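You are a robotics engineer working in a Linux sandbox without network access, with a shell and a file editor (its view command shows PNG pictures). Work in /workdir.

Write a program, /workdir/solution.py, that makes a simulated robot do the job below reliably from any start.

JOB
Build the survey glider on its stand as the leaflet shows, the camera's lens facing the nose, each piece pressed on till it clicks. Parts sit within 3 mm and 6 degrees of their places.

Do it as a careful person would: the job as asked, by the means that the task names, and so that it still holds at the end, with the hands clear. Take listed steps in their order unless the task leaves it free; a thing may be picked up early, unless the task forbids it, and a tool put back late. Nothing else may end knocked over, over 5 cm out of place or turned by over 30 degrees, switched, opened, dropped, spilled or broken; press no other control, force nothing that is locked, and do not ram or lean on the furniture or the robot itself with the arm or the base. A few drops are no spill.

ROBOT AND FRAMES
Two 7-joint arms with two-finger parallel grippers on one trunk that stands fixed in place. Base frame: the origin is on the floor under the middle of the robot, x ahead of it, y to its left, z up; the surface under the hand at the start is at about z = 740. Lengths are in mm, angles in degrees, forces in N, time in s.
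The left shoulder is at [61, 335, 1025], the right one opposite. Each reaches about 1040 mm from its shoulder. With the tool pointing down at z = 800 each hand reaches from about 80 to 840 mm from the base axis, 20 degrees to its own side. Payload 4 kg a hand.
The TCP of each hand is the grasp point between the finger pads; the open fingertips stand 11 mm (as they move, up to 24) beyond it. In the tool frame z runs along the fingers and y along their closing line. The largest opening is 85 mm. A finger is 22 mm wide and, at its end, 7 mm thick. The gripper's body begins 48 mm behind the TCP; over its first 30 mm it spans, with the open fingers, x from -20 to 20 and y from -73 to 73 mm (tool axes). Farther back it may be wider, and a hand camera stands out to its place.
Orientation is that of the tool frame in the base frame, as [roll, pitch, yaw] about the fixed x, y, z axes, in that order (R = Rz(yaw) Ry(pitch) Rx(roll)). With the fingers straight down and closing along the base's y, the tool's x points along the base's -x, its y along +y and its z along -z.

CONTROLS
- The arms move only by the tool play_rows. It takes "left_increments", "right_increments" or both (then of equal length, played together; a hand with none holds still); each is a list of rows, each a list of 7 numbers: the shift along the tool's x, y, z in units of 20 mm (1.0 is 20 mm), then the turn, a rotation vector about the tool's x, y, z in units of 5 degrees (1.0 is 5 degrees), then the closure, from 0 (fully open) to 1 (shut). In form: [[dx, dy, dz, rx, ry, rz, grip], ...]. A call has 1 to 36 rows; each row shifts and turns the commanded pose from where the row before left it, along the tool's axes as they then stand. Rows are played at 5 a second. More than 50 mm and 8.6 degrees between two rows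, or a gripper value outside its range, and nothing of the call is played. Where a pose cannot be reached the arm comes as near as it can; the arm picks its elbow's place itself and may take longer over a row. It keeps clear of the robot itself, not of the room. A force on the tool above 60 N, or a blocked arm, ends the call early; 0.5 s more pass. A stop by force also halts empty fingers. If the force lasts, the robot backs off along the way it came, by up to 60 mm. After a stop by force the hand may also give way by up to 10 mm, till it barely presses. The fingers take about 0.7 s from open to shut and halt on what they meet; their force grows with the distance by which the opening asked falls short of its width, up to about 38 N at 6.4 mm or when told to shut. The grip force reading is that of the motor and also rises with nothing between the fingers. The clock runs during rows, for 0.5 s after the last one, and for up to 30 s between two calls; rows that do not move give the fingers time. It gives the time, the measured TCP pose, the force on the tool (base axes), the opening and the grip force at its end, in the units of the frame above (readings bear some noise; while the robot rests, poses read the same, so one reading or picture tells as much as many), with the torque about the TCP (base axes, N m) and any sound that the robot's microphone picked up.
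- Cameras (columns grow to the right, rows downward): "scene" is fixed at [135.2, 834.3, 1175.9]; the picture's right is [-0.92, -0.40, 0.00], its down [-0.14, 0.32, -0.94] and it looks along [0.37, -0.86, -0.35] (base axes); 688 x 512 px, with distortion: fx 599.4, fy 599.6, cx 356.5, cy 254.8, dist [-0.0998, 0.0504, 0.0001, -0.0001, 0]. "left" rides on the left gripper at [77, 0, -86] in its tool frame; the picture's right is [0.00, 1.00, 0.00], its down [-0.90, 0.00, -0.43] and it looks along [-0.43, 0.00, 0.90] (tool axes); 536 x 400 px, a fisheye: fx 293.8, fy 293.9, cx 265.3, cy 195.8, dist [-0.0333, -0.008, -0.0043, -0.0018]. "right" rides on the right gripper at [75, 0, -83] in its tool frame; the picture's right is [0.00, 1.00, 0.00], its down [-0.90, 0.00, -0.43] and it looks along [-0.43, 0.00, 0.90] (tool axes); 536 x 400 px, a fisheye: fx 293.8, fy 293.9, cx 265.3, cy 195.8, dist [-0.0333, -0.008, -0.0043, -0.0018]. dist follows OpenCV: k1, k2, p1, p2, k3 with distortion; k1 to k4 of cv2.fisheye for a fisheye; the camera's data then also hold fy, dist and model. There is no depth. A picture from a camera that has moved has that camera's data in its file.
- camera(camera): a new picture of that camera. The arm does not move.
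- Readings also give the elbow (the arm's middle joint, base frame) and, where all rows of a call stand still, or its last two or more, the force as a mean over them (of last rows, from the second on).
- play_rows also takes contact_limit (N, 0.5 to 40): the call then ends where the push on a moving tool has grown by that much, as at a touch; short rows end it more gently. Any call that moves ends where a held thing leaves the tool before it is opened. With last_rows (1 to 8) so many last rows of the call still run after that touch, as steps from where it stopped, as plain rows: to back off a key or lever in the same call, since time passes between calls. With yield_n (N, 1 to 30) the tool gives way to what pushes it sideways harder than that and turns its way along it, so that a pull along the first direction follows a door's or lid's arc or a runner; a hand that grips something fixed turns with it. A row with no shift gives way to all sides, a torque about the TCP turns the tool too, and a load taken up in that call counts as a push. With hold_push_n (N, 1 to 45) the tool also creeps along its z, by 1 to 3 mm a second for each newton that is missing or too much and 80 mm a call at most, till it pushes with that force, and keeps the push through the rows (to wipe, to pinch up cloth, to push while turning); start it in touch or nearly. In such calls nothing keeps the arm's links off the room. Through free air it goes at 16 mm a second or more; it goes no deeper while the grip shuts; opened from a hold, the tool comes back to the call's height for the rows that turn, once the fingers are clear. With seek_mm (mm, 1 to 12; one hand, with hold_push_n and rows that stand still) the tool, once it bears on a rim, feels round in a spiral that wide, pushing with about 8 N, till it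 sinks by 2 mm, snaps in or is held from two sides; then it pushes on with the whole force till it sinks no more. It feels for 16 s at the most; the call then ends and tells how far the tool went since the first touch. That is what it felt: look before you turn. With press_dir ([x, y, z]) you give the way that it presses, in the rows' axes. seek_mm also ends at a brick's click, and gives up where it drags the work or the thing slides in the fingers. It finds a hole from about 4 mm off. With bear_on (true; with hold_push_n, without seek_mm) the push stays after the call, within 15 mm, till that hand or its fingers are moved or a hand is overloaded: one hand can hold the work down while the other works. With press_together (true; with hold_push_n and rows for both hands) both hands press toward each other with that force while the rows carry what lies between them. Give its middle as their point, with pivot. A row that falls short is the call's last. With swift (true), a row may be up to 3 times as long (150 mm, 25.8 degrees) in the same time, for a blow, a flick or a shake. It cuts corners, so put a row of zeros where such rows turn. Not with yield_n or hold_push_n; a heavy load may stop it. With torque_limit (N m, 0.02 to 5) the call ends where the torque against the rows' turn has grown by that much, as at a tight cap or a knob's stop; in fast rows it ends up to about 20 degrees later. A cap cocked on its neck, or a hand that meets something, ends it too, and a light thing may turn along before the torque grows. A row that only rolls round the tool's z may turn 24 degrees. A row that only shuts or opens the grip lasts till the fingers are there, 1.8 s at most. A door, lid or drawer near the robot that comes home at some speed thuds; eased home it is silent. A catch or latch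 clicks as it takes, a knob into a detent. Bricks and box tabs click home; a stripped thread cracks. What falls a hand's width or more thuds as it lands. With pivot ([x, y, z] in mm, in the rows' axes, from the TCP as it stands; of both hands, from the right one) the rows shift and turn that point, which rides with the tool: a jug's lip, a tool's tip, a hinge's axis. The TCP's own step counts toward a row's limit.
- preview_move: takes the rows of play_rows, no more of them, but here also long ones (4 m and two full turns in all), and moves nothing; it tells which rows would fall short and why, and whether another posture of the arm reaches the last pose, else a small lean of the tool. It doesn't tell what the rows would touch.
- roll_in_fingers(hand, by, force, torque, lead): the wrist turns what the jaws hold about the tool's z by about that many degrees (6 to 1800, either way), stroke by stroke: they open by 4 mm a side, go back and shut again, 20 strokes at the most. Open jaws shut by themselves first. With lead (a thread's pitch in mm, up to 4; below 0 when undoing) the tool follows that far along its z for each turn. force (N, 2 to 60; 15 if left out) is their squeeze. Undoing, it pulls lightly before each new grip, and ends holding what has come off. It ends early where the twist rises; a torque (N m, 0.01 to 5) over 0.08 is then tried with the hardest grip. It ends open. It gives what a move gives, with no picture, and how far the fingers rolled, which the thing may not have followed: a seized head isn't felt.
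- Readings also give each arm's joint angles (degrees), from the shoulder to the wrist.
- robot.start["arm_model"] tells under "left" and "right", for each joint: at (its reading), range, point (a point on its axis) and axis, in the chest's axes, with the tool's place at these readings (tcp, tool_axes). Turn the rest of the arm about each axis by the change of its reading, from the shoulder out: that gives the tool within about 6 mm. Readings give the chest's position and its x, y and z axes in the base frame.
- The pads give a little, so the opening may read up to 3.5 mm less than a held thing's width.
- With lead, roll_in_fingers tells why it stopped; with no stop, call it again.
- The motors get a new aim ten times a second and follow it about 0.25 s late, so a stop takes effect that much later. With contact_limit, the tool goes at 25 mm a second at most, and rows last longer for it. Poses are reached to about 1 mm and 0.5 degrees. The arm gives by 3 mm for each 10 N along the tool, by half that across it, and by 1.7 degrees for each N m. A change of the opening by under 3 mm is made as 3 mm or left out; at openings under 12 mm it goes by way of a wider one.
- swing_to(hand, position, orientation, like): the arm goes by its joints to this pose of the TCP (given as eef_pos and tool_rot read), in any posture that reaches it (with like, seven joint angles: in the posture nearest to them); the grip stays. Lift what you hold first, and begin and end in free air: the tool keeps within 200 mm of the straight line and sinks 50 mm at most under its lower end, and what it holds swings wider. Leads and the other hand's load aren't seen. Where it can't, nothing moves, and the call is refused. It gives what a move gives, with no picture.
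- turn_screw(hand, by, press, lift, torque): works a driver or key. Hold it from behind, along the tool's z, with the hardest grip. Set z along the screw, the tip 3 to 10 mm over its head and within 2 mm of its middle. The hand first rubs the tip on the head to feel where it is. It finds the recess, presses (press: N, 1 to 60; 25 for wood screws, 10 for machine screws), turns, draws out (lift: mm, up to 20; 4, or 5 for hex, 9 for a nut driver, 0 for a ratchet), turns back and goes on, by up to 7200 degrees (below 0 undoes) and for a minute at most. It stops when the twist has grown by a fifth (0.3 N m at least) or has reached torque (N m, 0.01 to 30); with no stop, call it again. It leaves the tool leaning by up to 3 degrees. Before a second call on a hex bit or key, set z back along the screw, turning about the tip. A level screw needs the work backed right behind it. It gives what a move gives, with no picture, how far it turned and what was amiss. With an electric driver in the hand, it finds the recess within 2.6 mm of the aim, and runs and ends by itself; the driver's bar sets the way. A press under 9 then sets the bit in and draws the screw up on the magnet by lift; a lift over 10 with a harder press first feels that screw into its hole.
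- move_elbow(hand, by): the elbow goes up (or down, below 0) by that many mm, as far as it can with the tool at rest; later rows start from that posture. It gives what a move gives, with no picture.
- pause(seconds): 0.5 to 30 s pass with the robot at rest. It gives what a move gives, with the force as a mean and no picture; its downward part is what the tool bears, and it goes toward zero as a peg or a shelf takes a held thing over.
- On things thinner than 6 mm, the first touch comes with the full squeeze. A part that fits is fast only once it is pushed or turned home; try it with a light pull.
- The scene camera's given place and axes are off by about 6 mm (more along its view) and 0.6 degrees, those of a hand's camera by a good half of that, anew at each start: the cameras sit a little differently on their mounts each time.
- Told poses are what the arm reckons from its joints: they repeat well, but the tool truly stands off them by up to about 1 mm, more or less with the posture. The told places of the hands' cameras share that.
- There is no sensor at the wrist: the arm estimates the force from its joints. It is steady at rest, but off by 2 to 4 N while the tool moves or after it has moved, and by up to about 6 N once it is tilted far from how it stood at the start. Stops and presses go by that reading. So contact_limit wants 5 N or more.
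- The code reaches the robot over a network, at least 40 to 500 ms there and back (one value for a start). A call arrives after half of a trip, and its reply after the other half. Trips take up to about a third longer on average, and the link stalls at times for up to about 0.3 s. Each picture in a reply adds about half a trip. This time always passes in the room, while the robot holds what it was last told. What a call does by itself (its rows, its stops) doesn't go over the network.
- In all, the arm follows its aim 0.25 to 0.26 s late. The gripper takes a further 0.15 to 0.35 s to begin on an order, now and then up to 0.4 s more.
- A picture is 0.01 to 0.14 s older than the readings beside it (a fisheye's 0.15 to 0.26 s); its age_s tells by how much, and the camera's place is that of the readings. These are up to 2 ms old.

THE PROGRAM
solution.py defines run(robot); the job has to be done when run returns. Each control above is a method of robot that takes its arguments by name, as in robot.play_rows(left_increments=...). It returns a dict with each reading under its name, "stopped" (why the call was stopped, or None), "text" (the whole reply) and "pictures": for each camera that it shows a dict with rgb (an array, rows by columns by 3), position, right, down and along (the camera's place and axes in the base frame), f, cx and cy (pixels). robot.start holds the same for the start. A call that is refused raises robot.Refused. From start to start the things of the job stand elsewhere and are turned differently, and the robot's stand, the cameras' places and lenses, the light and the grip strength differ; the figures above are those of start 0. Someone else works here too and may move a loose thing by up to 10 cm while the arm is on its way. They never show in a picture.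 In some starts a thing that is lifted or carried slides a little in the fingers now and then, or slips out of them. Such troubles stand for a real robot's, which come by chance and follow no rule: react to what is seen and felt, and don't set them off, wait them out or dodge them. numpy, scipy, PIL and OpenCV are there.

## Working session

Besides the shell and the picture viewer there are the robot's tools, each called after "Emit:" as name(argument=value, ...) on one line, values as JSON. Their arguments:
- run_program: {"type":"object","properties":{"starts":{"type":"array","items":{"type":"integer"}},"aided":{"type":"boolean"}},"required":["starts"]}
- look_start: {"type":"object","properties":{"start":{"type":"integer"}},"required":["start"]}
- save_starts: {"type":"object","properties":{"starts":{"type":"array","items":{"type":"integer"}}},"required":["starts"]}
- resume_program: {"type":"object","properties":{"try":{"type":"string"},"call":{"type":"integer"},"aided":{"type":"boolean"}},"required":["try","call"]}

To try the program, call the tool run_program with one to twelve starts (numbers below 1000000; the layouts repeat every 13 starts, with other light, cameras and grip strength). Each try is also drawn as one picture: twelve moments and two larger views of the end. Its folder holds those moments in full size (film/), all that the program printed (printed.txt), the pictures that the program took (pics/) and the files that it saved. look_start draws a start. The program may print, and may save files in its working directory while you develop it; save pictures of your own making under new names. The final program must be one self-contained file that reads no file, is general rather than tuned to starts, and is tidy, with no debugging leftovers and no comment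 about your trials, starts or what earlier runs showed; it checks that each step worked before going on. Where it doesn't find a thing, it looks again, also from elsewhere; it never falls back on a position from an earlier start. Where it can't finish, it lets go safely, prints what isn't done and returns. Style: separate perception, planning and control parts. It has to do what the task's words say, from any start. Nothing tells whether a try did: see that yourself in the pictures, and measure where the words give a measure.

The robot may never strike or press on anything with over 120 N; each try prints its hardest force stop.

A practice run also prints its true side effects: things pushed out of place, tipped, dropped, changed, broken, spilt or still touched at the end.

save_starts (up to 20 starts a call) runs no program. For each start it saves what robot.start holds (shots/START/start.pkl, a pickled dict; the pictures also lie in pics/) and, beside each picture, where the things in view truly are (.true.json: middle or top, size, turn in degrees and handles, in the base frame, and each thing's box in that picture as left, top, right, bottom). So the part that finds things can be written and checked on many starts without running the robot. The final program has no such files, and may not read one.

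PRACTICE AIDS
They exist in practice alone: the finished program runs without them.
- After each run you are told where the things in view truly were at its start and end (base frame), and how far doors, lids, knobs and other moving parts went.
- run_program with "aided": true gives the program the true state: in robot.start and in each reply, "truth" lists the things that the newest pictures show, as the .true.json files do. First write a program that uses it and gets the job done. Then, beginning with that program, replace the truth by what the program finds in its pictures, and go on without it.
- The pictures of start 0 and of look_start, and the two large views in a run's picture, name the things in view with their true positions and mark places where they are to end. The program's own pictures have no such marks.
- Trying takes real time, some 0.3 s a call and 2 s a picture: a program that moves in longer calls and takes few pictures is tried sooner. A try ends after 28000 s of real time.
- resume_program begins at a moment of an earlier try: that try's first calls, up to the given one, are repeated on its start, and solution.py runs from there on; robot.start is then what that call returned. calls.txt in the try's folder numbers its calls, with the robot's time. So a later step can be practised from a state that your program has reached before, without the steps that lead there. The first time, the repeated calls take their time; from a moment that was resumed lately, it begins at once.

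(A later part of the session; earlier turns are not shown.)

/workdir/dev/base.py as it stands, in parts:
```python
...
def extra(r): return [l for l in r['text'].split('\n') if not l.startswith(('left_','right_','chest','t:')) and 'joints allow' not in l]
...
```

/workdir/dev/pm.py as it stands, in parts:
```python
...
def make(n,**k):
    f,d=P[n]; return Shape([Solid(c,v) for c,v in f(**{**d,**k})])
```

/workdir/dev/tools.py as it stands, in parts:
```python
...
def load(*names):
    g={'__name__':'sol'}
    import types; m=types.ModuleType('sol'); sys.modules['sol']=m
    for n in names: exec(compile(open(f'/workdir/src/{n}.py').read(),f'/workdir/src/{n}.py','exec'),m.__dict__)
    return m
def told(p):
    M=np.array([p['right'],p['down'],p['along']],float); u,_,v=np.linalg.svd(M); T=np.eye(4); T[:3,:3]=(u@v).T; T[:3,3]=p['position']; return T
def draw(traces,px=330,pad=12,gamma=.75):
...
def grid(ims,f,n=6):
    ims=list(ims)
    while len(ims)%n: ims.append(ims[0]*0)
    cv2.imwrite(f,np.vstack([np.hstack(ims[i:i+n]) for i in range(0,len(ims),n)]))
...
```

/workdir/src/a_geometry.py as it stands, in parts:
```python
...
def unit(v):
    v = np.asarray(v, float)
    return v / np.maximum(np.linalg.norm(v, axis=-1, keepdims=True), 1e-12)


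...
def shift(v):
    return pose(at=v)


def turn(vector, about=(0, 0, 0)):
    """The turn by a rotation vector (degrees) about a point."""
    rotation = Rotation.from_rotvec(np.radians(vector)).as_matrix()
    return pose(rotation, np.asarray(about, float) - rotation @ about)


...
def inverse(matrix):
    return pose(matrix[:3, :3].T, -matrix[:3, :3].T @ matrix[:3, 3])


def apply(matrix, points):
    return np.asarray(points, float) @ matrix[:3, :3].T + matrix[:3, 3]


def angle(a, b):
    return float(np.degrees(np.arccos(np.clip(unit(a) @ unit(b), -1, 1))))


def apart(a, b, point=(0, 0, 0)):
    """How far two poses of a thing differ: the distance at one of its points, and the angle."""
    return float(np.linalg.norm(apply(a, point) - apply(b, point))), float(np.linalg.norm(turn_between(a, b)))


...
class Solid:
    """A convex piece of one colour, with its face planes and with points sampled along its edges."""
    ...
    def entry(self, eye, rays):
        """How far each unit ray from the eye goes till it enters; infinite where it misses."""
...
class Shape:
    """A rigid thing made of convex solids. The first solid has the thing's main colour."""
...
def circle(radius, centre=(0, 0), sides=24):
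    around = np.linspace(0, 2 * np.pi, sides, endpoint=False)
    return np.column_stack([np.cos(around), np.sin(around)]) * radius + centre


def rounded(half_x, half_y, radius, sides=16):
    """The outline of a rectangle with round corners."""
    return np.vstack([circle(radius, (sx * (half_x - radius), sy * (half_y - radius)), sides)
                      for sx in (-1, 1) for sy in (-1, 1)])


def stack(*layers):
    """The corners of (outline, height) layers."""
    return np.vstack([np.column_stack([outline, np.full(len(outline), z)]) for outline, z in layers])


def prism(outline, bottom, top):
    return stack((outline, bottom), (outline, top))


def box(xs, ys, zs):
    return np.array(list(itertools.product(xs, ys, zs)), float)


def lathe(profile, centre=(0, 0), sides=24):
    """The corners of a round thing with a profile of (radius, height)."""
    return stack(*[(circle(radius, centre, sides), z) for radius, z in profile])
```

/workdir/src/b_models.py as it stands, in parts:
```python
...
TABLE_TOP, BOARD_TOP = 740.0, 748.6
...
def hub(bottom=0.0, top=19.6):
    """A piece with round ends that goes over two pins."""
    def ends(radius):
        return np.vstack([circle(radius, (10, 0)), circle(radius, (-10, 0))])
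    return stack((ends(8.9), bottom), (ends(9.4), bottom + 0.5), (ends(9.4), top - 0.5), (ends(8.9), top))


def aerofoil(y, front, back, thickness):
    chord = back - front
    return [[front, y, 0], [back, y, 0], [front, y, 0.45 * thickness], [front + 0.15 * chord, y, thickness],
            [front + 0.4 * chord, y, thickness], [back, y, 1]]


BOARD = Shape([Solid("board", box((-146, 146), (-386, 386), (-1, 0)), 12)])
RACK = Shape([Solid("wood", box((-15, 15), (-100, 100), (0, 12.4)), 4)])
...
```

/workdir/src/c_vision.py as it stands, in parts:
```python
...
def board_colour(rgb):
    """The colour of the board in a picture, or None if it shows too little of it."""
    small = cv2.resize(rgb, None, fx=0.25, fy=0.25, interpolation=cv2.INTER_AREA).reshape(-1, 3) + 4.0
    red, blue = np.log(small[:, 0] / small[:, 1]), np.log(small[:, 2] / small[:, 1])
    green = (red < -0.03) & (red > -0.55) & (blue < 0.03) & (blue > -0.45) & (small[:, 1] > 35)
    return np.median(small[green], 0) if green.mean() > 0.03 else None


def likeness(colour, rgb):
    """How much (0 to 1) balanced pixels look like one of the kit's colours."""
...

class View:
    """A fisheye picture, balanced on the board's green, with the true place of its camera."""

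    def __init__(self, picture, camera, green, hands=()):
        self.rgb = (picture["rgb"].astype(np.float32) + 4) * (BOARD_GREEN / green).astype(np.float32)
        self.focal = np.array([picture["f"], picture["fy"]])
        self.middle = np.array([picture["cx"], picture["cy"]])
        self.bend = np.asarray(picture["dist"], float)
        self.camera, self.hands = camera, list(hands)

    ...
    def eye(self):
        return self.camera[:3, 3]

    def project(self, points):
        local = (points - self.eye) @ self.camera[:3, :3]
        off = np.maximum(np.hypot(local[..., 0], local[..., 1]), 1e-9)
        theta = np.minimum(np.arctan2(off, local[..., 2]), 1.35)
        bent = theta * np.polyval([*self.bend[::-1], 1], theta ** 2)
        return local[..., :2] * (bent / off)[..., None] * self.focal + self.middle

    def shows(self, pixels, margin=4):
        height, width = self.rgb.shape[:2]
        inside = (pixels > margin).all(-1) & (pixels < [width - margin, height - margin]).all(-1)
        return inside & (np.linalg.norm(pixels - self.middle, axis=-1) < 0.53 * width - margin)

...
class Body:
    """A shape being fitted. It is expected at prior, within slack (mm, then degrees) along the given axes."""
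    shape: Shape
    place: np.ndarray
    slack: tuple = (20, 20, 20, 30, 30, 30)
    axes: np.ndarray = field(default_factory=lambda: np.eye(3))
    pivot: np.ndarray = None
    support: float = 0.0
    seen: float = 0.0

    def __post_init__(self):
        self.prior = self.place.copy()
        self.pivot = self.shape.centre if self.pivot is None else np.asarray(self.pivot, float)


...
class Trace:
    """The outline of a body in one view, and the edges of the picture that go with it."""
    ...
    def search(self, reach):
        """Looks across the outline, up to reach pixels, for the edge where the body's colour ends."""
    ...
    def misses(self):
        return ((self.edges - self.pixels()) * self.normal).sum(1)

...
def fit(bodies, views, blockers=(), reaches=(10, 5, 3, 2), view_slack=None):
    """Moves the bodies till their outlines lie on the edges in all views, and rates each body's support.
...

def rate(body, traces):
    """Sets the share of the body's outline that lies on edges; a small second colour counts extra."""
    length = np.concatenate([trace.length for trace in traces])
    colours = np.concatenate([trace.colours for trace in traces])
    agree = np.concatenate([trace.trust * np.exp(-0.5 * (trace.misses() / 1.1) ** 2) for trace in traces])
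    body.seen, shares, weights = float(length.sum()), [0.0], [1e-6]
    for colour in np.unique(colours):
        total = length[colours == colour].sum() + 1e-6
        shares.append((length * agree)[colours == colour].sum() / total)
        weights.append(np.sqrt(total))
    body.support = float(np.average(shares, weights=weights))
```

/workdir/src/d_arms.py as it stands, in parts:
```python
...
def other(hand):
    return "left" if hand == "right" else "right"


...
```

View /workdir/v/a.png

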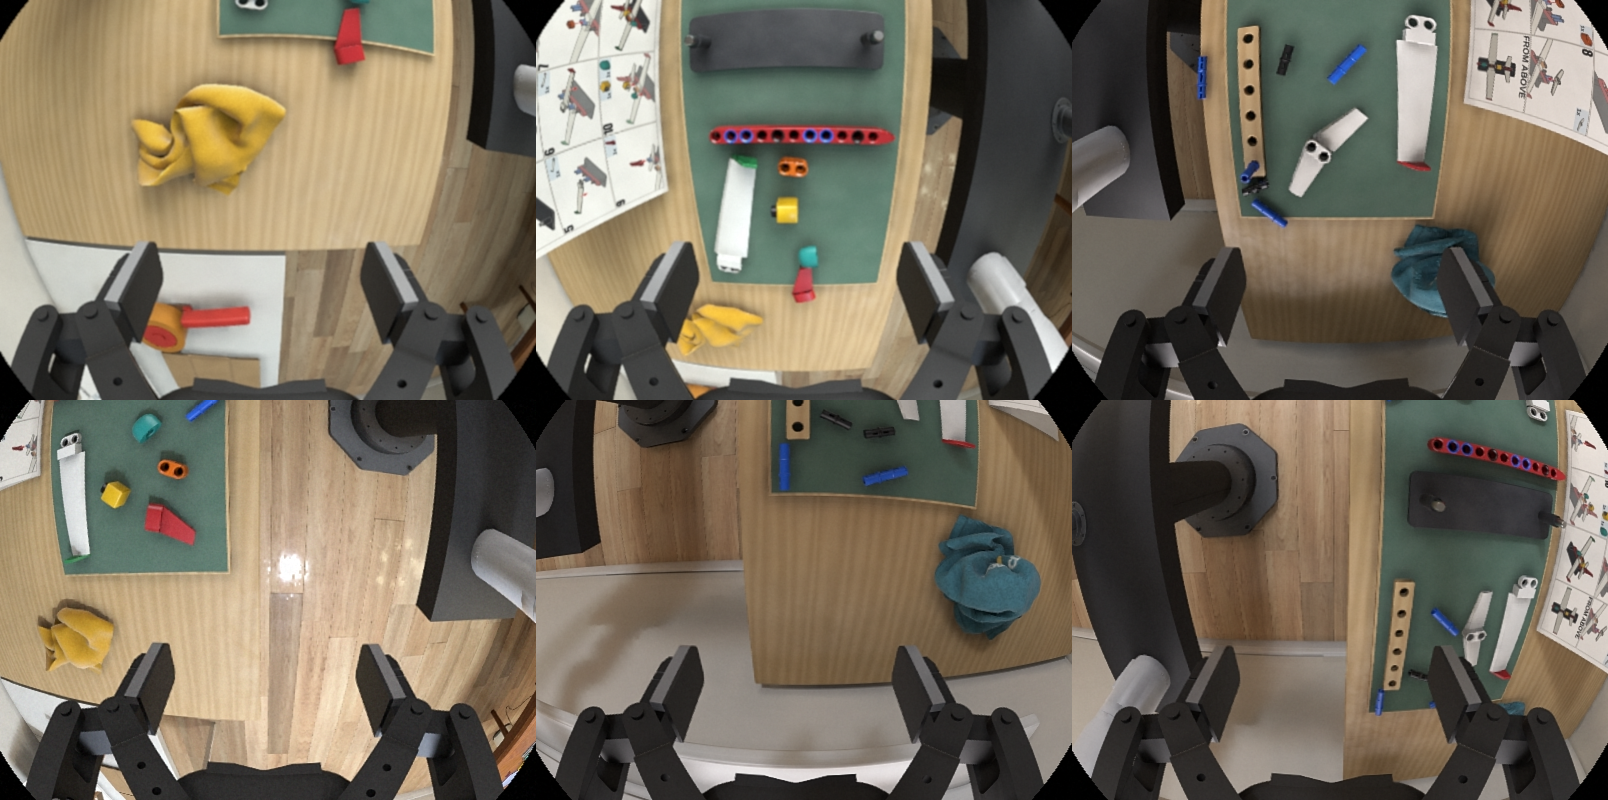

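```bash
cd /workdir; python3 - <<'E'
s=open('src/b_models.py').read()
i=s.index('BOARD = Shape')
s=s[:i]+'''def pin(colour, length):
    shaft = lathe([(5.5, 0), (6, 0.5), (6, length - 0.5), (5.5, length)])
    return [Solid(colour, shaft), Solid(colour, lathe([(6, 17.8), (7.5, 19.3), (7.5, 20.3), (6, 21.8)]))]


def wing(side, tip_colour, lug):
    tip = [(x, y, z) for y in (187, 190.6) for x, z in ((18, 0), (-20, 0), (-4, 27), (-22, 27))]
    pieces = [("white", aerofoil(26, 28, -28, 7) + aerofoil(187, 18, -20, 5)),
              ("white", box((-19, 19), (10.5, 26), (0, 19.6))), ("white", hub(*lug)),
              ("white", box((-14, 14), (5, 11.5), lug)), (tip_colour, tip)]
    return [Solid(colour, np.multiply(corners, [1, side, 1])) for colour, corners in pieces]


def beam():
    nose = [(x, y * side) for x, y in ((110, 9.4), (120, 6.3), (126, 3.3), (129.6, 0.8)) for side in (-1, 1)]
    rings = [Solid("blue", prism(circle(8.2, (x, 0)), 18.6, 19.65)) for x in (40, 20, -60, -80)]
    return [Solid("red", prism(np.vstack([circle(9.4, (-100, 0)), nose]), 0, 19.6)), *rings]


def stand():
    posts = [Solid("dark", prism(circle(7.6, (x, 0)), 8, 50)) for x in (-100, 100)]
    pegs = [Solid(None, lathe([(6, 50), (6, 66), (4.5, 67.6)], (x, 0))) for x in (-100, 100)]
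    return [Solid("dark", prism(rounded(122, 38, 9), 0, 8), 3), *posts, *pegs]


def tailplane():
    blade = np.array(aerofoil(8, 19, -17, 6) + aerofoil(72, -3, -24, 4))
    return [Solid("white", hub()), Solid("white", blade), Solid("white", blade * [1, -1, 1])]


def fin():
    blade = [(x, y, z) for y in (-3, 3) for x, z in ((17, 19.6), (-18, 19.6), (-12, 70), (-30, 70))]
    return [Solid("red", hub()), Solid("red", blade)]


def canopy():
    layers = ((1, 0), (0.98, 10.2), (0.92, 18), (0.8, 23.2), (0.55, 27), (0.2, 29))
    return [Solid("teal", stack(*[(circle(size, sides=32) * [19.5, 11.5], z) for size, z in layers]))]


def pod():
    body = stack((rounded(14, 13, 2), 0), (rounded(14, 13, 2), 28.8), (rounded(12.8, 11.8, 2), 30))
    return [Solid("yellow", body), Solid("dark", prism(circle(7.5, (0, 17)), 14, 22)[:, [2, 0, 1]]),
            Solid("dark", prism(circle(7), -0.05, 1))]


BOARD = Shape([Solid("board", box((-146, 146), (-386, 386), (-0.1, 0)), 8)])
RACK = Shape([Solid("wood", box((-127, -97), (-315, -115), (0, 12.4)), 3)])
LEAFLET = Shape([Solid("white", [(x, y, z) for y in (-210, 210) for x, z in ((0, 8), (2, 8), (148, 265), (150, 265))], 8),
                 Solid(None, [(x, y, z) for y in (-210, 210) for x, z in ((3, 0), (150, 262), (195, 0))], 40)])


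@dataclass(eq=False)
class Kind:
    """A kind of piece. Its x axis points to the glider's nose, z up, and the origin is under its hole or holes.

    ups are the ways up it can lie, the usual one first; twins are the turns that leave it the same.
    """
    name: str
    shape: Shape
    ups: list
    twins: list = field(default_factory=lambda: [np.eye(4)])
    count: int = 1

    @property
    def colour(self):
        return self.shape.solids[0].colour

    def resting(self, up):
        """The pose that puts the piece this way up on z = 0, with its middle over the origin."""
        up = unit(up)
        place = turn(unit(np.cross(up, Z) + 1e-9 * X) * angle(up, Z))
        middle = apply(place, self.shape.centre)
        return shift((-middle[0], -middle[1], -apply(place, self.shape.corners)[:, 2].min())) @ place


def spins(count, flip_about=None):
    """Equal turns about z; with flip_about, also those after a turn end over end about that height."""
    turns = [turn(Z * 360 * i / count) for i in range(count)]
    return turns if flip_about is None else turns + [t @ turn(Y * 180, Z * flip_about) for t in turns]


STAND = Kind("stand", Shape(stand()), [Z], spins(2))
BEAM = Kind("beam", Shape(beam()), [Z, Y, -Y, -Z])
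GREEN_WING = Kind("green-tipped wing", Shape(wing(-1, "green", (0, 9.8))), [Z, (0, -0.04, -1)])
RED_WING = Kind("red-tipped wing", Shape(wing(1, "red", (9.8, 19.6))), [Z, (0, 0.04, -1)])
TAILPLANE = Kind("tailplane", Shape(tailplane()), [Z, (0, 0.24, -1), (0, -0.24, -1)])
FIN = Kind("fin", Shape(fin()), [(0, 1, -0.125), (0, -1, -0.125), Z])
CLAMP = Kind("wing clamp", Shape([Solid("orange", hub())]), [Z, Y], spins(2, 9.8))
POD = Kind("camera pod", Shape(pod()), [Z, Y, -Y, X, -Z])
CANOPY = Kind("canopy", Shape(canopy()), [(0, 1, -0.05), Z], spins(2))
LONG_PIN = Kind("long pin", Shape(pin("blue", 59.6)), [(0, 1, -0.038), Z], spins(4), 4)
SHORT_PIN = Kind("short pin", Shape(pin("dark", 39.6)), [Y, Z], spins(4, 19.8), 2)
KINDS = [STAND, BEAM, GREEN_WING, RED_WING, TAILPLANE, FIN, CLAMP, POD, CANOPY, LONG_PIN, SHORT_PIN]
'''
open('src/b_models.py','w').write(s)

s=open('src/c_vision.py').read()
s=s.replace('''    def shows(self, pixels, margin=4):''','''    def ground(self, pixels, height):
        """Where the rays through pixels meet a level plane; far away for those that don't."""
        offset = (pixels - self.middle) / self.focal
        theta = np.linspace(0, 1.35, 200)
        theta = np.interp(np.linalg.norm(offset, axis=-1), theta * np.polyval([*self.bend[::-1], 1], theta ** 2), theta)
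        rays = np.concatenate([unit(offset) * np.sin(theta)[..., None], np.cos(theta)[..., None]], -1)
        rays = rays @ self.camera[:3, :3].T
        return self.eye + rays * (height - self.eye[2]) / np.minimum(rays[..., 2:], -1e-3)

    def patch(self, solid, place):
        """The polygon that a solid covers in the picture."""
        points = apply(place, solid.skin if solid.radius > 60 else solid.corners)
        return cv2.convexHull(self.project(points).astype(np.float32))[:, 0]

    def uncovered(self, things, margin=2):
        """The mask of the pixels that show neither a hand nor one of these (shape, pose)."""
        pixels = pixel_grid(self.rgb.shape)
        mask = self.shows(pixels).astype(np.uint8)
        for shape, place in [*things, *self.hands]:
            for solid in shape.solids:
                if (apply(place, solid.centre) - self.eye) @ self.camera[:3, 2] > 15:
                    cv2.fillConvexPoly(mask, self.patch(solid, place).round().astype(np.int32), 0)
        return cv2.erode(mask, np.ones((2 * margin + 1,) * 2, np.uint8)) > 0

    def alike(self, colour):
        if colour not in self.maps:
            self.maps[colour] = likeness(colour, cv2.GaussianBlur(self.rgb, (0, 0), 0.8)).astype(np.float32)
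        return self.maps[colour]

    def shows(self, pixels, margin=4):''')
s=s.replace("self.camera, self.hands = camera, list(hands)","self.camera, self.hands, self.maps = camera, list(hands), {}")
s=s.replace('''class View:''','''def pixel_grid(size):
    return np.stack(np.meshgrid(np.arange(size[1]), np.arange(size[0])), -1).astype(float)


class View:''')
s=s.replace('''    support: float = 0.0
    seen: float = 0.0
''','''    support: float = 0.0
    evidence: float = 0.0
    seen: float = 0.0
''')
i=s.index('def rate(')
s=s[:i]+'''def rate(body, traces):
    """Sets how many pixels of a body's outline are in view, the share of them that lies on edges, and the
    evidence for the body: what lies on edges less what doesn't, with the small second colours counted extra."""
    length = np.concatenate([trace.length for trace in traces])
    colours = np.concatenate([trace.colours for trace in traces])
    agree = np.concatenate([trace.trust * np.exp(-0.5 * (trace.misses() / 1.1) ** 2) for trace in traces])
    body.seen = float(length.sum())
    body.support = float(length @ agree / max(body.seen, 1.0))
    body.evidence = float(length * np.where(colours == body.shape.solids[0].colour, 1, 2) @ (agree - 0.35))
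'''
open('src/c_vision.py','w').write(s)
E
cat > src/c2_search.py <<'E'

# ======================================================================================================
# Perception: finding things
# ======================================================================================================

def find_board(views):
    """The pose of the board, with x pointing away from the robot, or None."""
    cell, corner = 5.0, np.array([0.0, -900.0])
    votes = np.zeros((360, 240), np.uint8)
    for view in views:
        points = view.ground(pixel_grid(view.rgb.shape)[(view.alike("board") > 0.7) & view.uncovered([])], BOARD_TOP)
        cells = ((points[np.linalg.norm(points - view.eye, axis=1) < 650, :2] - corner) / cell).astype(int)
        cells = cells[((cells >= 0) & (cells < votes.shape[::-1])).all(1)]
        votes[cells[:, 1], cells[:, 0]] = 1
    votes = cv2.morphologyEx(votes, cv2.MORPH_OPEN, np.ones((5, 5), np.uint8))
    patches = cv2.findContours(cv2.dilate(votes, np.ones((5, 5), np.uint8)), cv2.RETR_EXTERNAL,
                               cv2.CHAIN_APPROX_NONE)[0]
    if not patches:
        return None
    middle, size, yaw = cv2.minAreaRect(max(patches, key=cv2.contourArea))
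    yaw = (yaw + 90 * (size[0] > size[1]) + 90) % 180 - 90
    place = shift((*(np.add(middle, 0.5) * cell + corner), BOARD_TOP)) @ turn(Z * yaw)
    board = Body(Shape(BOARD.solids + RACK.solids), place, (30, 30, 0.01, 0.01, 0.01, 10))
    fit([board], views, reaches=(20, 10, 5, 3))
    return board.place if board.support > 0.2 else None


def find_leaflet(views, board):
    """The pose of the leaflet, which leans on its easel behind the board."""
    across, up = np.meshgrid(np.linspace(-1.15, 1.15, 17), np.linspace(-0.15, 1.15, 11))
    points = np.stack([148 * up, 210 * across, 8 + 257 * up], -1).reshape(-1, 3)
    sign = np.where((np.abs(across) < 1) & (up > 0) & (up < 1), 1.0, -1.0).ravel()
    places = [board @ shift((x, y, TABLE_TOP - BOARD_TOP)) @ turn(Z * yaw) for x in range(130, 280, 15)
              for y in range(-210, 211, 20) for yaw in range(-20, 21, 5)]
    points, scores = np.array([apply(place, points) for place in places]), 0.0
    for view in views:
        paper = (cv2.blur(view.alike("white"), (7, 7)) - 0.35) * view.uncovered([])
        seen = cv2.remap(paper, view.project(points).astype(np.float32), None, cv2.INTER_NEAREST)
        scores = scores + seen @ sign
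    leaflet = Body(LEAFLET, places[np.argmax(scores)], (15, 15, 0.01, 0.01, 0.01, 5))
    fit([leaflet], views, reaches=(12, 6, 3))
    return leaflet.place


def over_board(points, board, margin=0.0):
    return (np.abs(apply(inverse(board), points)[..., :2]) < np.add((150, 390), margin)).all(-1)


def ground_level(points, board, margin=0.0):
    return np.where(over_board(points, board, margin), BOARD_TOP, TABLE_TOP)


def patches(view, colour, free, board):
    """The pixels of each patch of a colour on or near the board."""
    mask = cv2.morphologyEx(((view.alike(colour) > 0.5) & free).astype(np.uint8), cv2.MORPH_CLOSE,
                            np.ones((3, 3), np.uint8))
    count, labels, stats, _ = cv2.connectedComponentsWithStats(mask)
    for label in np.nonzero(stats[1:, cv2.CC_STAT_AREA] >= 40)[0] + 1:
        pixels = np.argwhere(labels == label)[:, ::-1].astype(float)
        points = view.ground(pixels, BOARD_TOP + 8)
        keep = over_board(points, board, 150) & (np.linalg.norm(points - view.eye, axis=1) < 1.6 * (view.eye[2] - BOARD_TOP))
        if keep.sum() >= 40:
            yield pixels[keep]


def stencils(view, shape, place, zoom):
    """Pictures of a shape, one for each of its colours: +1 on it, -1 just around it. Also their corner's pixel."""
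    solids = sorted(shape.solids, key=lambda solid: -np.linalg.norm(apply(place, solid.centre) - view.eye))
    polygons = [view.patch(solid, place) * zoom for solid in solids]
    corner = np.floor(np.vstack(polygons).min(0)) - 3
    size = (np.ceil(np.vstack(polygons).max(0)) + 4 - corner).astype(int)
    covered = np.zeros(size[::-1], np.uint8)
    for polygon in polygons:
        cv2.fillConvexPoly(covered, ((polygon - corner) * 8).round().astype(np.int32), 1, shift=3)
    rim = cv2.dilate(covered, np.ones((5, 5), np.uint8)) - covered
    return covered.astype(np.float32) - 0.7 * rim, corner


def guesses(view, kind, pixels, free, board):
    """Resting poses in which a kind of piece would cover a patch, best first."""
    spot = view.ground(pixels.mean(0), BOARD_TOP + 8)
    size = kind.shape.radius * view.focal[0] / np.linalg.norm(spot - view.eye)
    if not 0.08 * size ** 2 < len(pixels) < 14 * size ** 2:
        return []
    zoom = min(1.0, 30 / size)
    low, high = (pixels.min(0) - 2 * size - 12) * zoom, (pixels.max(0) + 2 * size + 12) * zoom
    picture = cv2.warpAffine(cv2.GaussianBlur((view.alike(kind.colour) - 0.5) * free, (0, 0), 0.4 / zoom),
                             np.array([[zoom, 0, -low[0]], [0, zoom, -low[1]]]), tuple(np.ceil(high - low).astype(int)))
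    found = []
    for rank, up in enumerate(kind.ups):
        rest = shift((*spot[:2], ground_level(spot, board)))
        tried = []
        for yaw in np.linspace(0, 360, 4 * int(np.clip(kind.shape.radius / 5, 6, 18)), endpoint=False):
            place = rest @ turn(Z * yaw) @ kind.resting(up)
            stencil, corner = stencils(view, kind.shape, place, zoom)
            if (np.array(stencil.shape) <= picture.shape).all():
                _, score, _, at = cv2.minMaxLoc(cv2.matchTemplate(picture, stencil, cv2.TM_CCORR))
                middle = apply(place, kind.shape.centre)
                moved = view.ground(view.project(middle) + (at + low - corner) / zoom, middle[2])
                tried.append((2 * score / np.abs(stencil).sum(), yaw, shift(moved - middle) @ place))
        kept = []
        for score, yaw, place in sorted(tried, key=lambda entry: -entry[0]):
            if score > 0.3 and len(kept) < (4 if rank == 0 else 2) and not any(alike(kind, place, p) for _, p in kept):
                kept.append((score - 0.03 * (rank > 0), place))
        found += kept
    found.sort(key=lambda entry: -entry[0])
    return [(score, place) for score, place in found if score > found[0][0] - 0.15]


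def alike(kind, a, b):
    """Whether two poses of a piece differ so little that a fit would lead from one to the other."""
    return any(distance < 10 and twist < 35
               for distance, twist in (apart(a @ twin, b, kind.shape.centre) for twin in kind.twins))


def best_views(views, shape, place, count=4):
    """Those of the views that show a placed shape, nearest first."""
    middle = apply(place, shape.centre)
    showing = [view for view in views if view.shows(view.project(middle), 12)]
    return sorted(showing, key=lambda view: np.linalg.norm(middle - view.eye))[:count]


def refine(kind, place, views, blockers, slack=(15, 15, 4, 5, 5, 20)):
    body = Body(kind.shape, place, slack)
    views = best_views(views, kind.shape, place)
    if views:
        body.traces = fit([body], views, blockers, reaches=(8, 4, 3, 2))
    return body


def discover(wanted, views, known, board):
    """Looks for the pieces in the list wanted, all of one colour. Gives (kind, pose) for those it finds."""
    wanted, found, tried = list(wanted), [], []
    colour = wanted[0].colour
    while wanted:
        blockers = known + [(kind.shape, place) for kind, place in found]
        sightings = []
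        for view in views:
            free = view.uncovered(blockers)
            whole = view.uncovered([], 5)
            for pixels in patches(view, colour, free, board):
                spot = view.ground(pixels.mean(0), BOARD_TOP + 8)
                cut = not whole[pixels[:, 1].astype(int), pixels[:, 0].astype(int)].all()
                sightings.append((np.linalg.norm(spot - view.eye) + 300 * cut, spot, view, pixels, free))
        break
    return found
E
echo
```

```text
(no output)
```

```bash
cd /workdir; python3 - <<'E'
s=open('src/c2_search.py').read()
i=s.index('def refine(')
s=s[:i]+'''def refine(kind, place, views, blockers, slack=(15, 15, 4, 5, 5, 20)):
    body = Body(kind.shape, place, slack)
    views = best_views(views, kind.shape, place)
    if views:
        fit([body], views, blockers, reaches=(8, 4, 3, 2))
    return body


def discover(kinds, views, known, board):
    """Finds pieces of some kinds of one colour beside the known (shape, pose). Gives (kind, body), surest first."""
    colour, found, failed, sightings = kinds[0].colour, [], [], []
    confusing = [(shape, place) for shape, place in known if shape is LEAFLET or shape is not RACK
                 and (colour == "dark" or any(solid.colour == colour for solid in shape.solids))]
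    for view in views:
        free, whole = view.uncovered(confusing), view.uncovered([], 5)
        for pixels in patches(view, colour, free, board):
            distance = np.linalg.norm(view.ground(pixels.mean(0), BOARD_TOP) - view.eye)
            sightings.append((distance + 300 * (not whole[pixels[:, 1], pixels[:, 0]].all()), view, pixels, free))
    for _, view, pixels, free in sorted(sightings, key=lambda sighting: sighting[0]):
        for _ in range(3):
            taken = [(kind.shape, body.place) for kind, body in found]
            free = free & view.uncovered(taken)
            pixels = pixels[free[pixels[:, 1], pixels[:, 0]]]
            spot = view.ground(pixels.mean(0), BOARD_TOP + 8) if len(pixels) >= 40 else None
            if spot is None or sum(np.linalg.norm(spot - other_spot) < 15 for other_spot in failed) >= 2:
                break
            tried = [(kind, refine(kind, place, views, known + taken))
                     for kind in kinds for place in guesses(view, kind, pixels, free, board)]
            tried = [(kind, body) for kind, body in tried if body.support > 0.4]
            if not tried:
                failed.append(spot)
                break
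            found.append(max(tried, key=lambda entry: entry[1].evidence))
    return sorted(found, key=lambda entry: -entry[1].evidence)
'''
s=s.replace("[:, ::-1].astype(float)\n        points","[:, ::-1]\n        points")
s=s.replace("return [(score, place) for score, place in found if score > found[0][0] - 0.15]","return [place for score, place in found if score > found[0][0] - 0.15]")
s=s.replace("def alike(kind, a, b)","def similar(kind, a, b)").replace("any(alike(kind, place, p)","any(similar(kind, place, p)")
open('src/c2_search.py','w').write(s)
s=open('src/b_models.py').read()
s=s.replace("KINDS = [STAND, BEAM, GREEN_WING, RED_WING, TAILPLANE, FIN, CLAMP, POD, CANOPY, LONG_PIN, SHORT_PIN]","KINDS = [STAND, GREEN_WING, RED_WING, TAILPLANE, BEAM, FIN, CLAMP, POD, CANOPY, LONG_PIN, SHORT_PIN]")
open('src/b_models.py','w').write(s)
E
cat >> dev/tools.py <<'E'
from scipy.spatial.transform import Rotation as _R
def toolpose(r,h):
    T=np.eye(4); T[:3,:3]=_R.from_euler('xyz',r[h+'_tool_rot'],degrees=True).as_matrix(); T[:3,3]=r[h+'_eef_pos']; return T
NAMES={'glider stand':'stand','fuselage beam':'beam','long jumbo pin':'long pin','short jumbo pin':'short pin','tail fin':'fin'}
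def truth(start):
    s=start if os.path.exists(f'shots/{start}') else start%13; th={}
    for c in ['scene','left','right']:
        for t in json.load(open(f'shots/{s}/pics/000_{c}.true.json'))['things']:
            if 'centre' in t: th[(t['name'],tuple(t['centre']))]={**t,'name':NAMES.get(t['name'],t['name'])}
    return list(th.values())
def make_views(S,A,pads=None):
    """views from recorded shots, with a pad calibration for each hand"""
    out=[]; corr={}
    for h in('left','right'):
        B=[s for s in A if s['cam']==h]
        if not B: continue
        g=None
        for s in B: s['green']=S.board_colour(s['pic']['rgb'])
        g=np.median([s['green'] for s in B if s['green'] is not None],0)
        for s in B:
            if s['green'] is None: s['green']=g
        C=[S.inverse(toolpose(s['read'],h))@told(s['pic']) for s in B]; mount=np.median(C,0); u,_,v=np.linalg.svd(mount[:3,:3]); mount[:3,:3]=u@v
        vs=[S.View(s['pic'],mount,s['green']) for s in B if s['read'][h+'_grip_width']>84][:8]
        corr[h]=np.eye(4)
        if vs:
            import pm
            b=S.Body(pads or pm.make('pads',y1=49,tip=10),np.eye(4),(6,6,6,.05,.05,.05)); S.fit([b],vs,reaches=(16,10,5,3,2))
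            corr[h]=S.inverse(mount)@S.shift(-b.place[:3,3])@mount
    for s in A:
        h=s['cam']
        if h=='scene': continue
        hands=[((S.fingers if k==h else S.gripper)(int(round(min(85,s['read'][k+'_grip_width'])))),toolpose(s['read'],k)) for k in('left','right')]
        v=S.View(s['pic'],told(s['pic'])@corr[h],s['green'],hands); v.shot=s; out.append(v)
    return out
E
cat > dev/det1.py <<'E'
from tools import *
S=load('a_geometry','b_models','c_vision','c2_search'); from sol import *
import glob
for st in map(int,sys.argv[1:]):
    A=pickle.load(open(sorted(glob.glob(f'runs/*_start{st}/shots.pkl'))[-1],'rb')); views=make_views(S,A); T=truth(st); t0=time.time()
    board=find_board(views); leaf=find_leaflet(views,board)
    yaw=lambda P:round(np.degrees(np.arctan2(P[1,0],P[0,0])),1)
    print(st,'board',board[:3,3].round(1),yaw(board),'leaf',leaf[:3,3].round(),yaw(leaf),[(t['centre'],t['yaw']) for t in T if 'glider' in t['name']],round(time.time()-t0,1))
    known=[(RACK,board),(LEAFLET,leaf)]; ims=[]; res=[]
    for col,group in itertools.groupby(KINDS,key=lambda k:k.colour):
        group=list(group); t0=time.time(); f=discover(group,views,known,board); left={k:k.count for k in group}; line=''
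        for k,b in f:
            c=apply(b.place,k.shape.centre); e=min((c-t['centre'] for t in T if t['name']==k.name),key=np.linalg.norm)
            line+=f" | {k.name[:6]}{'' if left[k]>0 else ' EXTRA'} {e.round(1)} {b.support:.2f} {b.evidence:.0f}"
            if left[k]>0: known.append((k.shape,b.place)); res.append((k.name,b.place))
            left[k]-=1
            v=best_views(views,k.shape,b.place,1)[0]; tr=Trace(v,b,[]); tr.search(3); ims.append(label(draw([tr],200),k.name))
        print('  ',round(time.time()-t0,1),line,[k.name for k in left if left[k]>0] or '')
    grid(ims,f'v/det{st}.png',8); pickle.dump((board,leaf,res),open(f'v/det{st}.pkl','wb'))
E
export OMP_NUM_THREADS=1; python3 dev/det1.py 5 2
```

```text
5 board [450.5 -60.1 748.6] -0.2 leaf [631. -61. 740.] -2.8 [([450.0, -60.0, 750.0], -90.0)] 1.2Traceback (most recent call last):
  File "/workdir/dev/det1.py", line 11, in <module>
    group=list(group); t0=time.time(); f=discover(group,views,known,board); left={k:k.count for k in group}; line=''
                                         ~~~~~~~~^^^^^^^^^^^^^^^^^^^^^^^^^
  File "/workdir/src/c2_search.py", line 150, in discover
    for kind in kinds for place in guesses(view, kind, pixels, free, board)]
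                                   ~~~~~~~^^^^^^^^^^^^^^^^^^^^^^^^^^^^^^^^^
  File "/workdir/src/c2_search.py", line 97, in guesses
    _, score, _, at = cv2.minMaxLoc(cv2.matchTemplate(picture, stencil, cv2.TM_CCORR))
                                    ~~~~~~~~~~~~~~~~~^^^^^^^^^^^^^^^^^^^^^^^^^^^^^^^^
cv2.error: OpenCV(4.12.0) /io/opencv/modules/imgproc/src/templmatch.cpp:1168: error: (-215:Assertion failed) (depth == CV_8U || depth == CV_32F) && type == _templ.type() && _img.dims() <= 2 in function 'matchTemplate'
```

```bash
cd /workdir; sed -i 's/return covered.astype(np.float32) - 0.7 \* rim, corner/return (covered - 0.7 * rim).astype(np.float32), corner/' src/c2_search.py; export OMP_NUM_THREADS=1; python3 dev/det1.py 5 2
```

```text
5 board [450.5 -60.1 748.6] -0.2 leaf [631. -61. 740.] -2.8 [([450.0, -60.0, 750.0], -90.0)] 1.2
   8.5  | stand [11.3 -6.6  6.1] 0.54 354 
   9.9  | green- [ 0.7 -0.8  1.4] 0.86 751 | red-ti [0.5 0.7 3.9] 0.60 433 | tailpl [1.7 0.1 2.1] 0.65 293 
   2.5  | fin [ 1.8 -1.2 -0.3] 0.88 297 | fin EXTRA [ -55.8 -259.    32.6] 0.56 80 | fin EXTRA [  96.1 -262.8   31.8] 0.54 73 | fin EXTRA [  54.1 -259.8   32.9] 0.55 63 | fin EXTRA [ -83.6 -258.8   32.3] 0.51 60 | fin EXTRA [  25.7 -259.5   33.2] 0.47 60 ['beam']
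   0.6  | wing c [ 1.4 -1.2  0.9] 0.84 129 
   4.1  | camera [ 1.5 -1.   0. ] 0.86 247 
   3.5  | canopy [ 1.4 -0.7 -0.8] 0.73 129 
   2.0  | long p [0.4 2.5 1.1] 0.82 111 | long p [ 1.2 -0.9  0.5] 0.60 106 | long p [1.2 3.9 5.5] 0.70 102 | long p [-1.8  1.5 -4.2] 0.70 71 | long p EXTRA [-52.5 294.   23.1] 0.56 45 | long p EXTRA [-32.4 294.   22.4] 0.54 44 
   6.4  | short  [1.2 1.  3.8] 0.72 115 | short  [-15.5 286.1  14. ] 0.49 27 | short  EXTRA [10.3  6.1 11.8] 0.43 16 | short  EXTRA [-40.3 147.9   1.6] 0.41 10 | short  EXTRA [ 0.8 13.8 13.6] 0.40 6 
2 board [648.  -10.1 748.6] -0.0 leaf [819. -16. 740.] -0.4 [([650.0, -10.0, 750.0], -90.0)] 1.1
   5.4  | stand [-1.2 -0.3 -2.5] 0.69 447 
   21.2  | red-ti [ 0.5 -0.5  0.2] 0.87 745 | green- [ 0.9 -0.8 -2.4] 0.79 510 | tailpl [-1.4 -0.1  1.3] 0.81 404 
   2.3  | beam [-1.  -0.5 -2.3] 0.77 695 | fin [-3.3 -0.7  1.5] 0.70 190 
   0.6  | wing c [-1.7  0.2 -2.1] 0.84 148 
   3.1  | camera [-1.2 -0.5 -2.1] 0.80 173 
   2.2  | canopy [-2.2 -0.2 -2.3] 0.88 169 
   1.4  | long p [-1.9 -0.1 -0.2] 0.87 214 | long p [-2.4  0.3 -3.1] 0.88 203 | long p [-2.5 -0.1  0.5] 0.82 196 | long p [-2.3 -0.4  2.2] 0.79 171 
   5.9  | short  [-1.6 -0.6 -0.4] 0.86 152 | short  [-2.4 -1.1  0.1] 0.82 116 | short  EXTRA [-3.7 -0.1 12.5] 0.44 20 
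```

```bash
cd /workdir; cat > dev/det2.py <<'E'
# detection on the close-up runs, to seed the bundle adjustment
from tools import *
S=load('a_geometry','b_models','c_vision','c2_search'); from sol import *
for run,st,board in [('004_start0',0,(500,40)),('008_start20',20,None),('008_start15',15,None)]:
    A=pickle.load(open(f'runs/{run}/shots.pkl','rb')); views=make_views(S,A); T=truth(st)
    t=[t for t in T if 'board' in t['name']][0]; board=shift((*t['centre'][:2],BOARD_TOP))@turn(Z*(t['yaw']+90))
    known=[(RACK,board),(LEAFLET,board@shift((180,0,-8.6)))]; res=[]
    for k in KINDS:
        for t in [t for t in T if t['name']==k.name]:
            c=np.array(t['centre']); vs=sorted([v for v in views if v.shows(v.project(c),30) and v.uncovered([])[tuple(v.project(c).astype(int)[::-1])]],key=lambda v:np.linalg.norm(v.eye-c))[:4]
            if not vs: continue
            B=[]
            for up in (k.ups[:1] if t['tilt']<45 and k.ups[0] is Z else [Z] if t['tilt']<45 else [u for u in k.ups if abs(u[2])<.5]):
                for yaw in (range(0,360,90) if t['tilt']<45 else range(0,360,20)):
                    p=turn(Z*(yaw+t['yaw']))@k.resting(up); p=shift(c-apply(p,k.shape.centre))@p
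                    b=Body(k.shape,p,(3,3,2,3,3,15)); fit([b],vs[:2],reaches=(8,3)); B.append(b)
            b=max(B,key=lambda b:b.evidence); fit([b],vs,reaches=(6,3,2))
            print(run,k.name,(apply(b.place,k.shape.centre)-c).round(1),round(b.support,2))
            if b.support>.45: res.append((k.name,b.place,t))
    pickle.dump((board,res),open(f'v/seed_{run}.pkl','wb'))
E
export OMP_NUM_THREADS=1; time python3 dev/det2.py
```

```text
004_start0 stand [1.8 0.3 0.2] 0.39
004_start0 green-tipped wing [ 2.3 -0.7  1.4] 0.53
004_start0 red-tipped wing [ 4.  -1.  -2.9] 0.53
004_start0 tailplane [ 3.  -1.   2.6] 0.57
004_start0 beam [ 3.1  2.1 -0.7] 0.57
004_start0 fin [1.8 0.4 2.7] 0.43
004_start0 wing clamp [ 3.1 -0.3 -0.5] 0.5
004_start0 camera pod [ 3.4  2.3 -1.7] 0.53
004_start0 canopy [ 2.4  2.8 -1.2] 0.69
004_start0 long pin [ 4.3 -1.2 -2.1] 0.59
004_start0 long pin [ 3.6 -1.7  0.5] 0.63
004_start0 long pin [ 5.  -1.4 -2.4] 0.68
004_start0 long pin [ 5.  -1.6 -0.1] 0.6
004_start0 short pin [-0.4 -0.4  0.3] 0.03
004_start0 short pin [ 3.8 -1.6 -0.4] 0.66Traceback (most recent call last):
  File "/workdir/dev/det2.py", line 6, in <module>
    t=[t for t in T if 'board' in t['name']][0]; board=shift((*t['centre'][:2],BOARD_TOP))@turn(Z*(t['yaw']+90))
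      ~~~~~~~~~~~~~~~~~~~~~~~~~~~~~~~~~~~~~~^^^
IndexError: list index out of range

real	0m7.748s
user	0m7.336s
sys	0m0.267s
```

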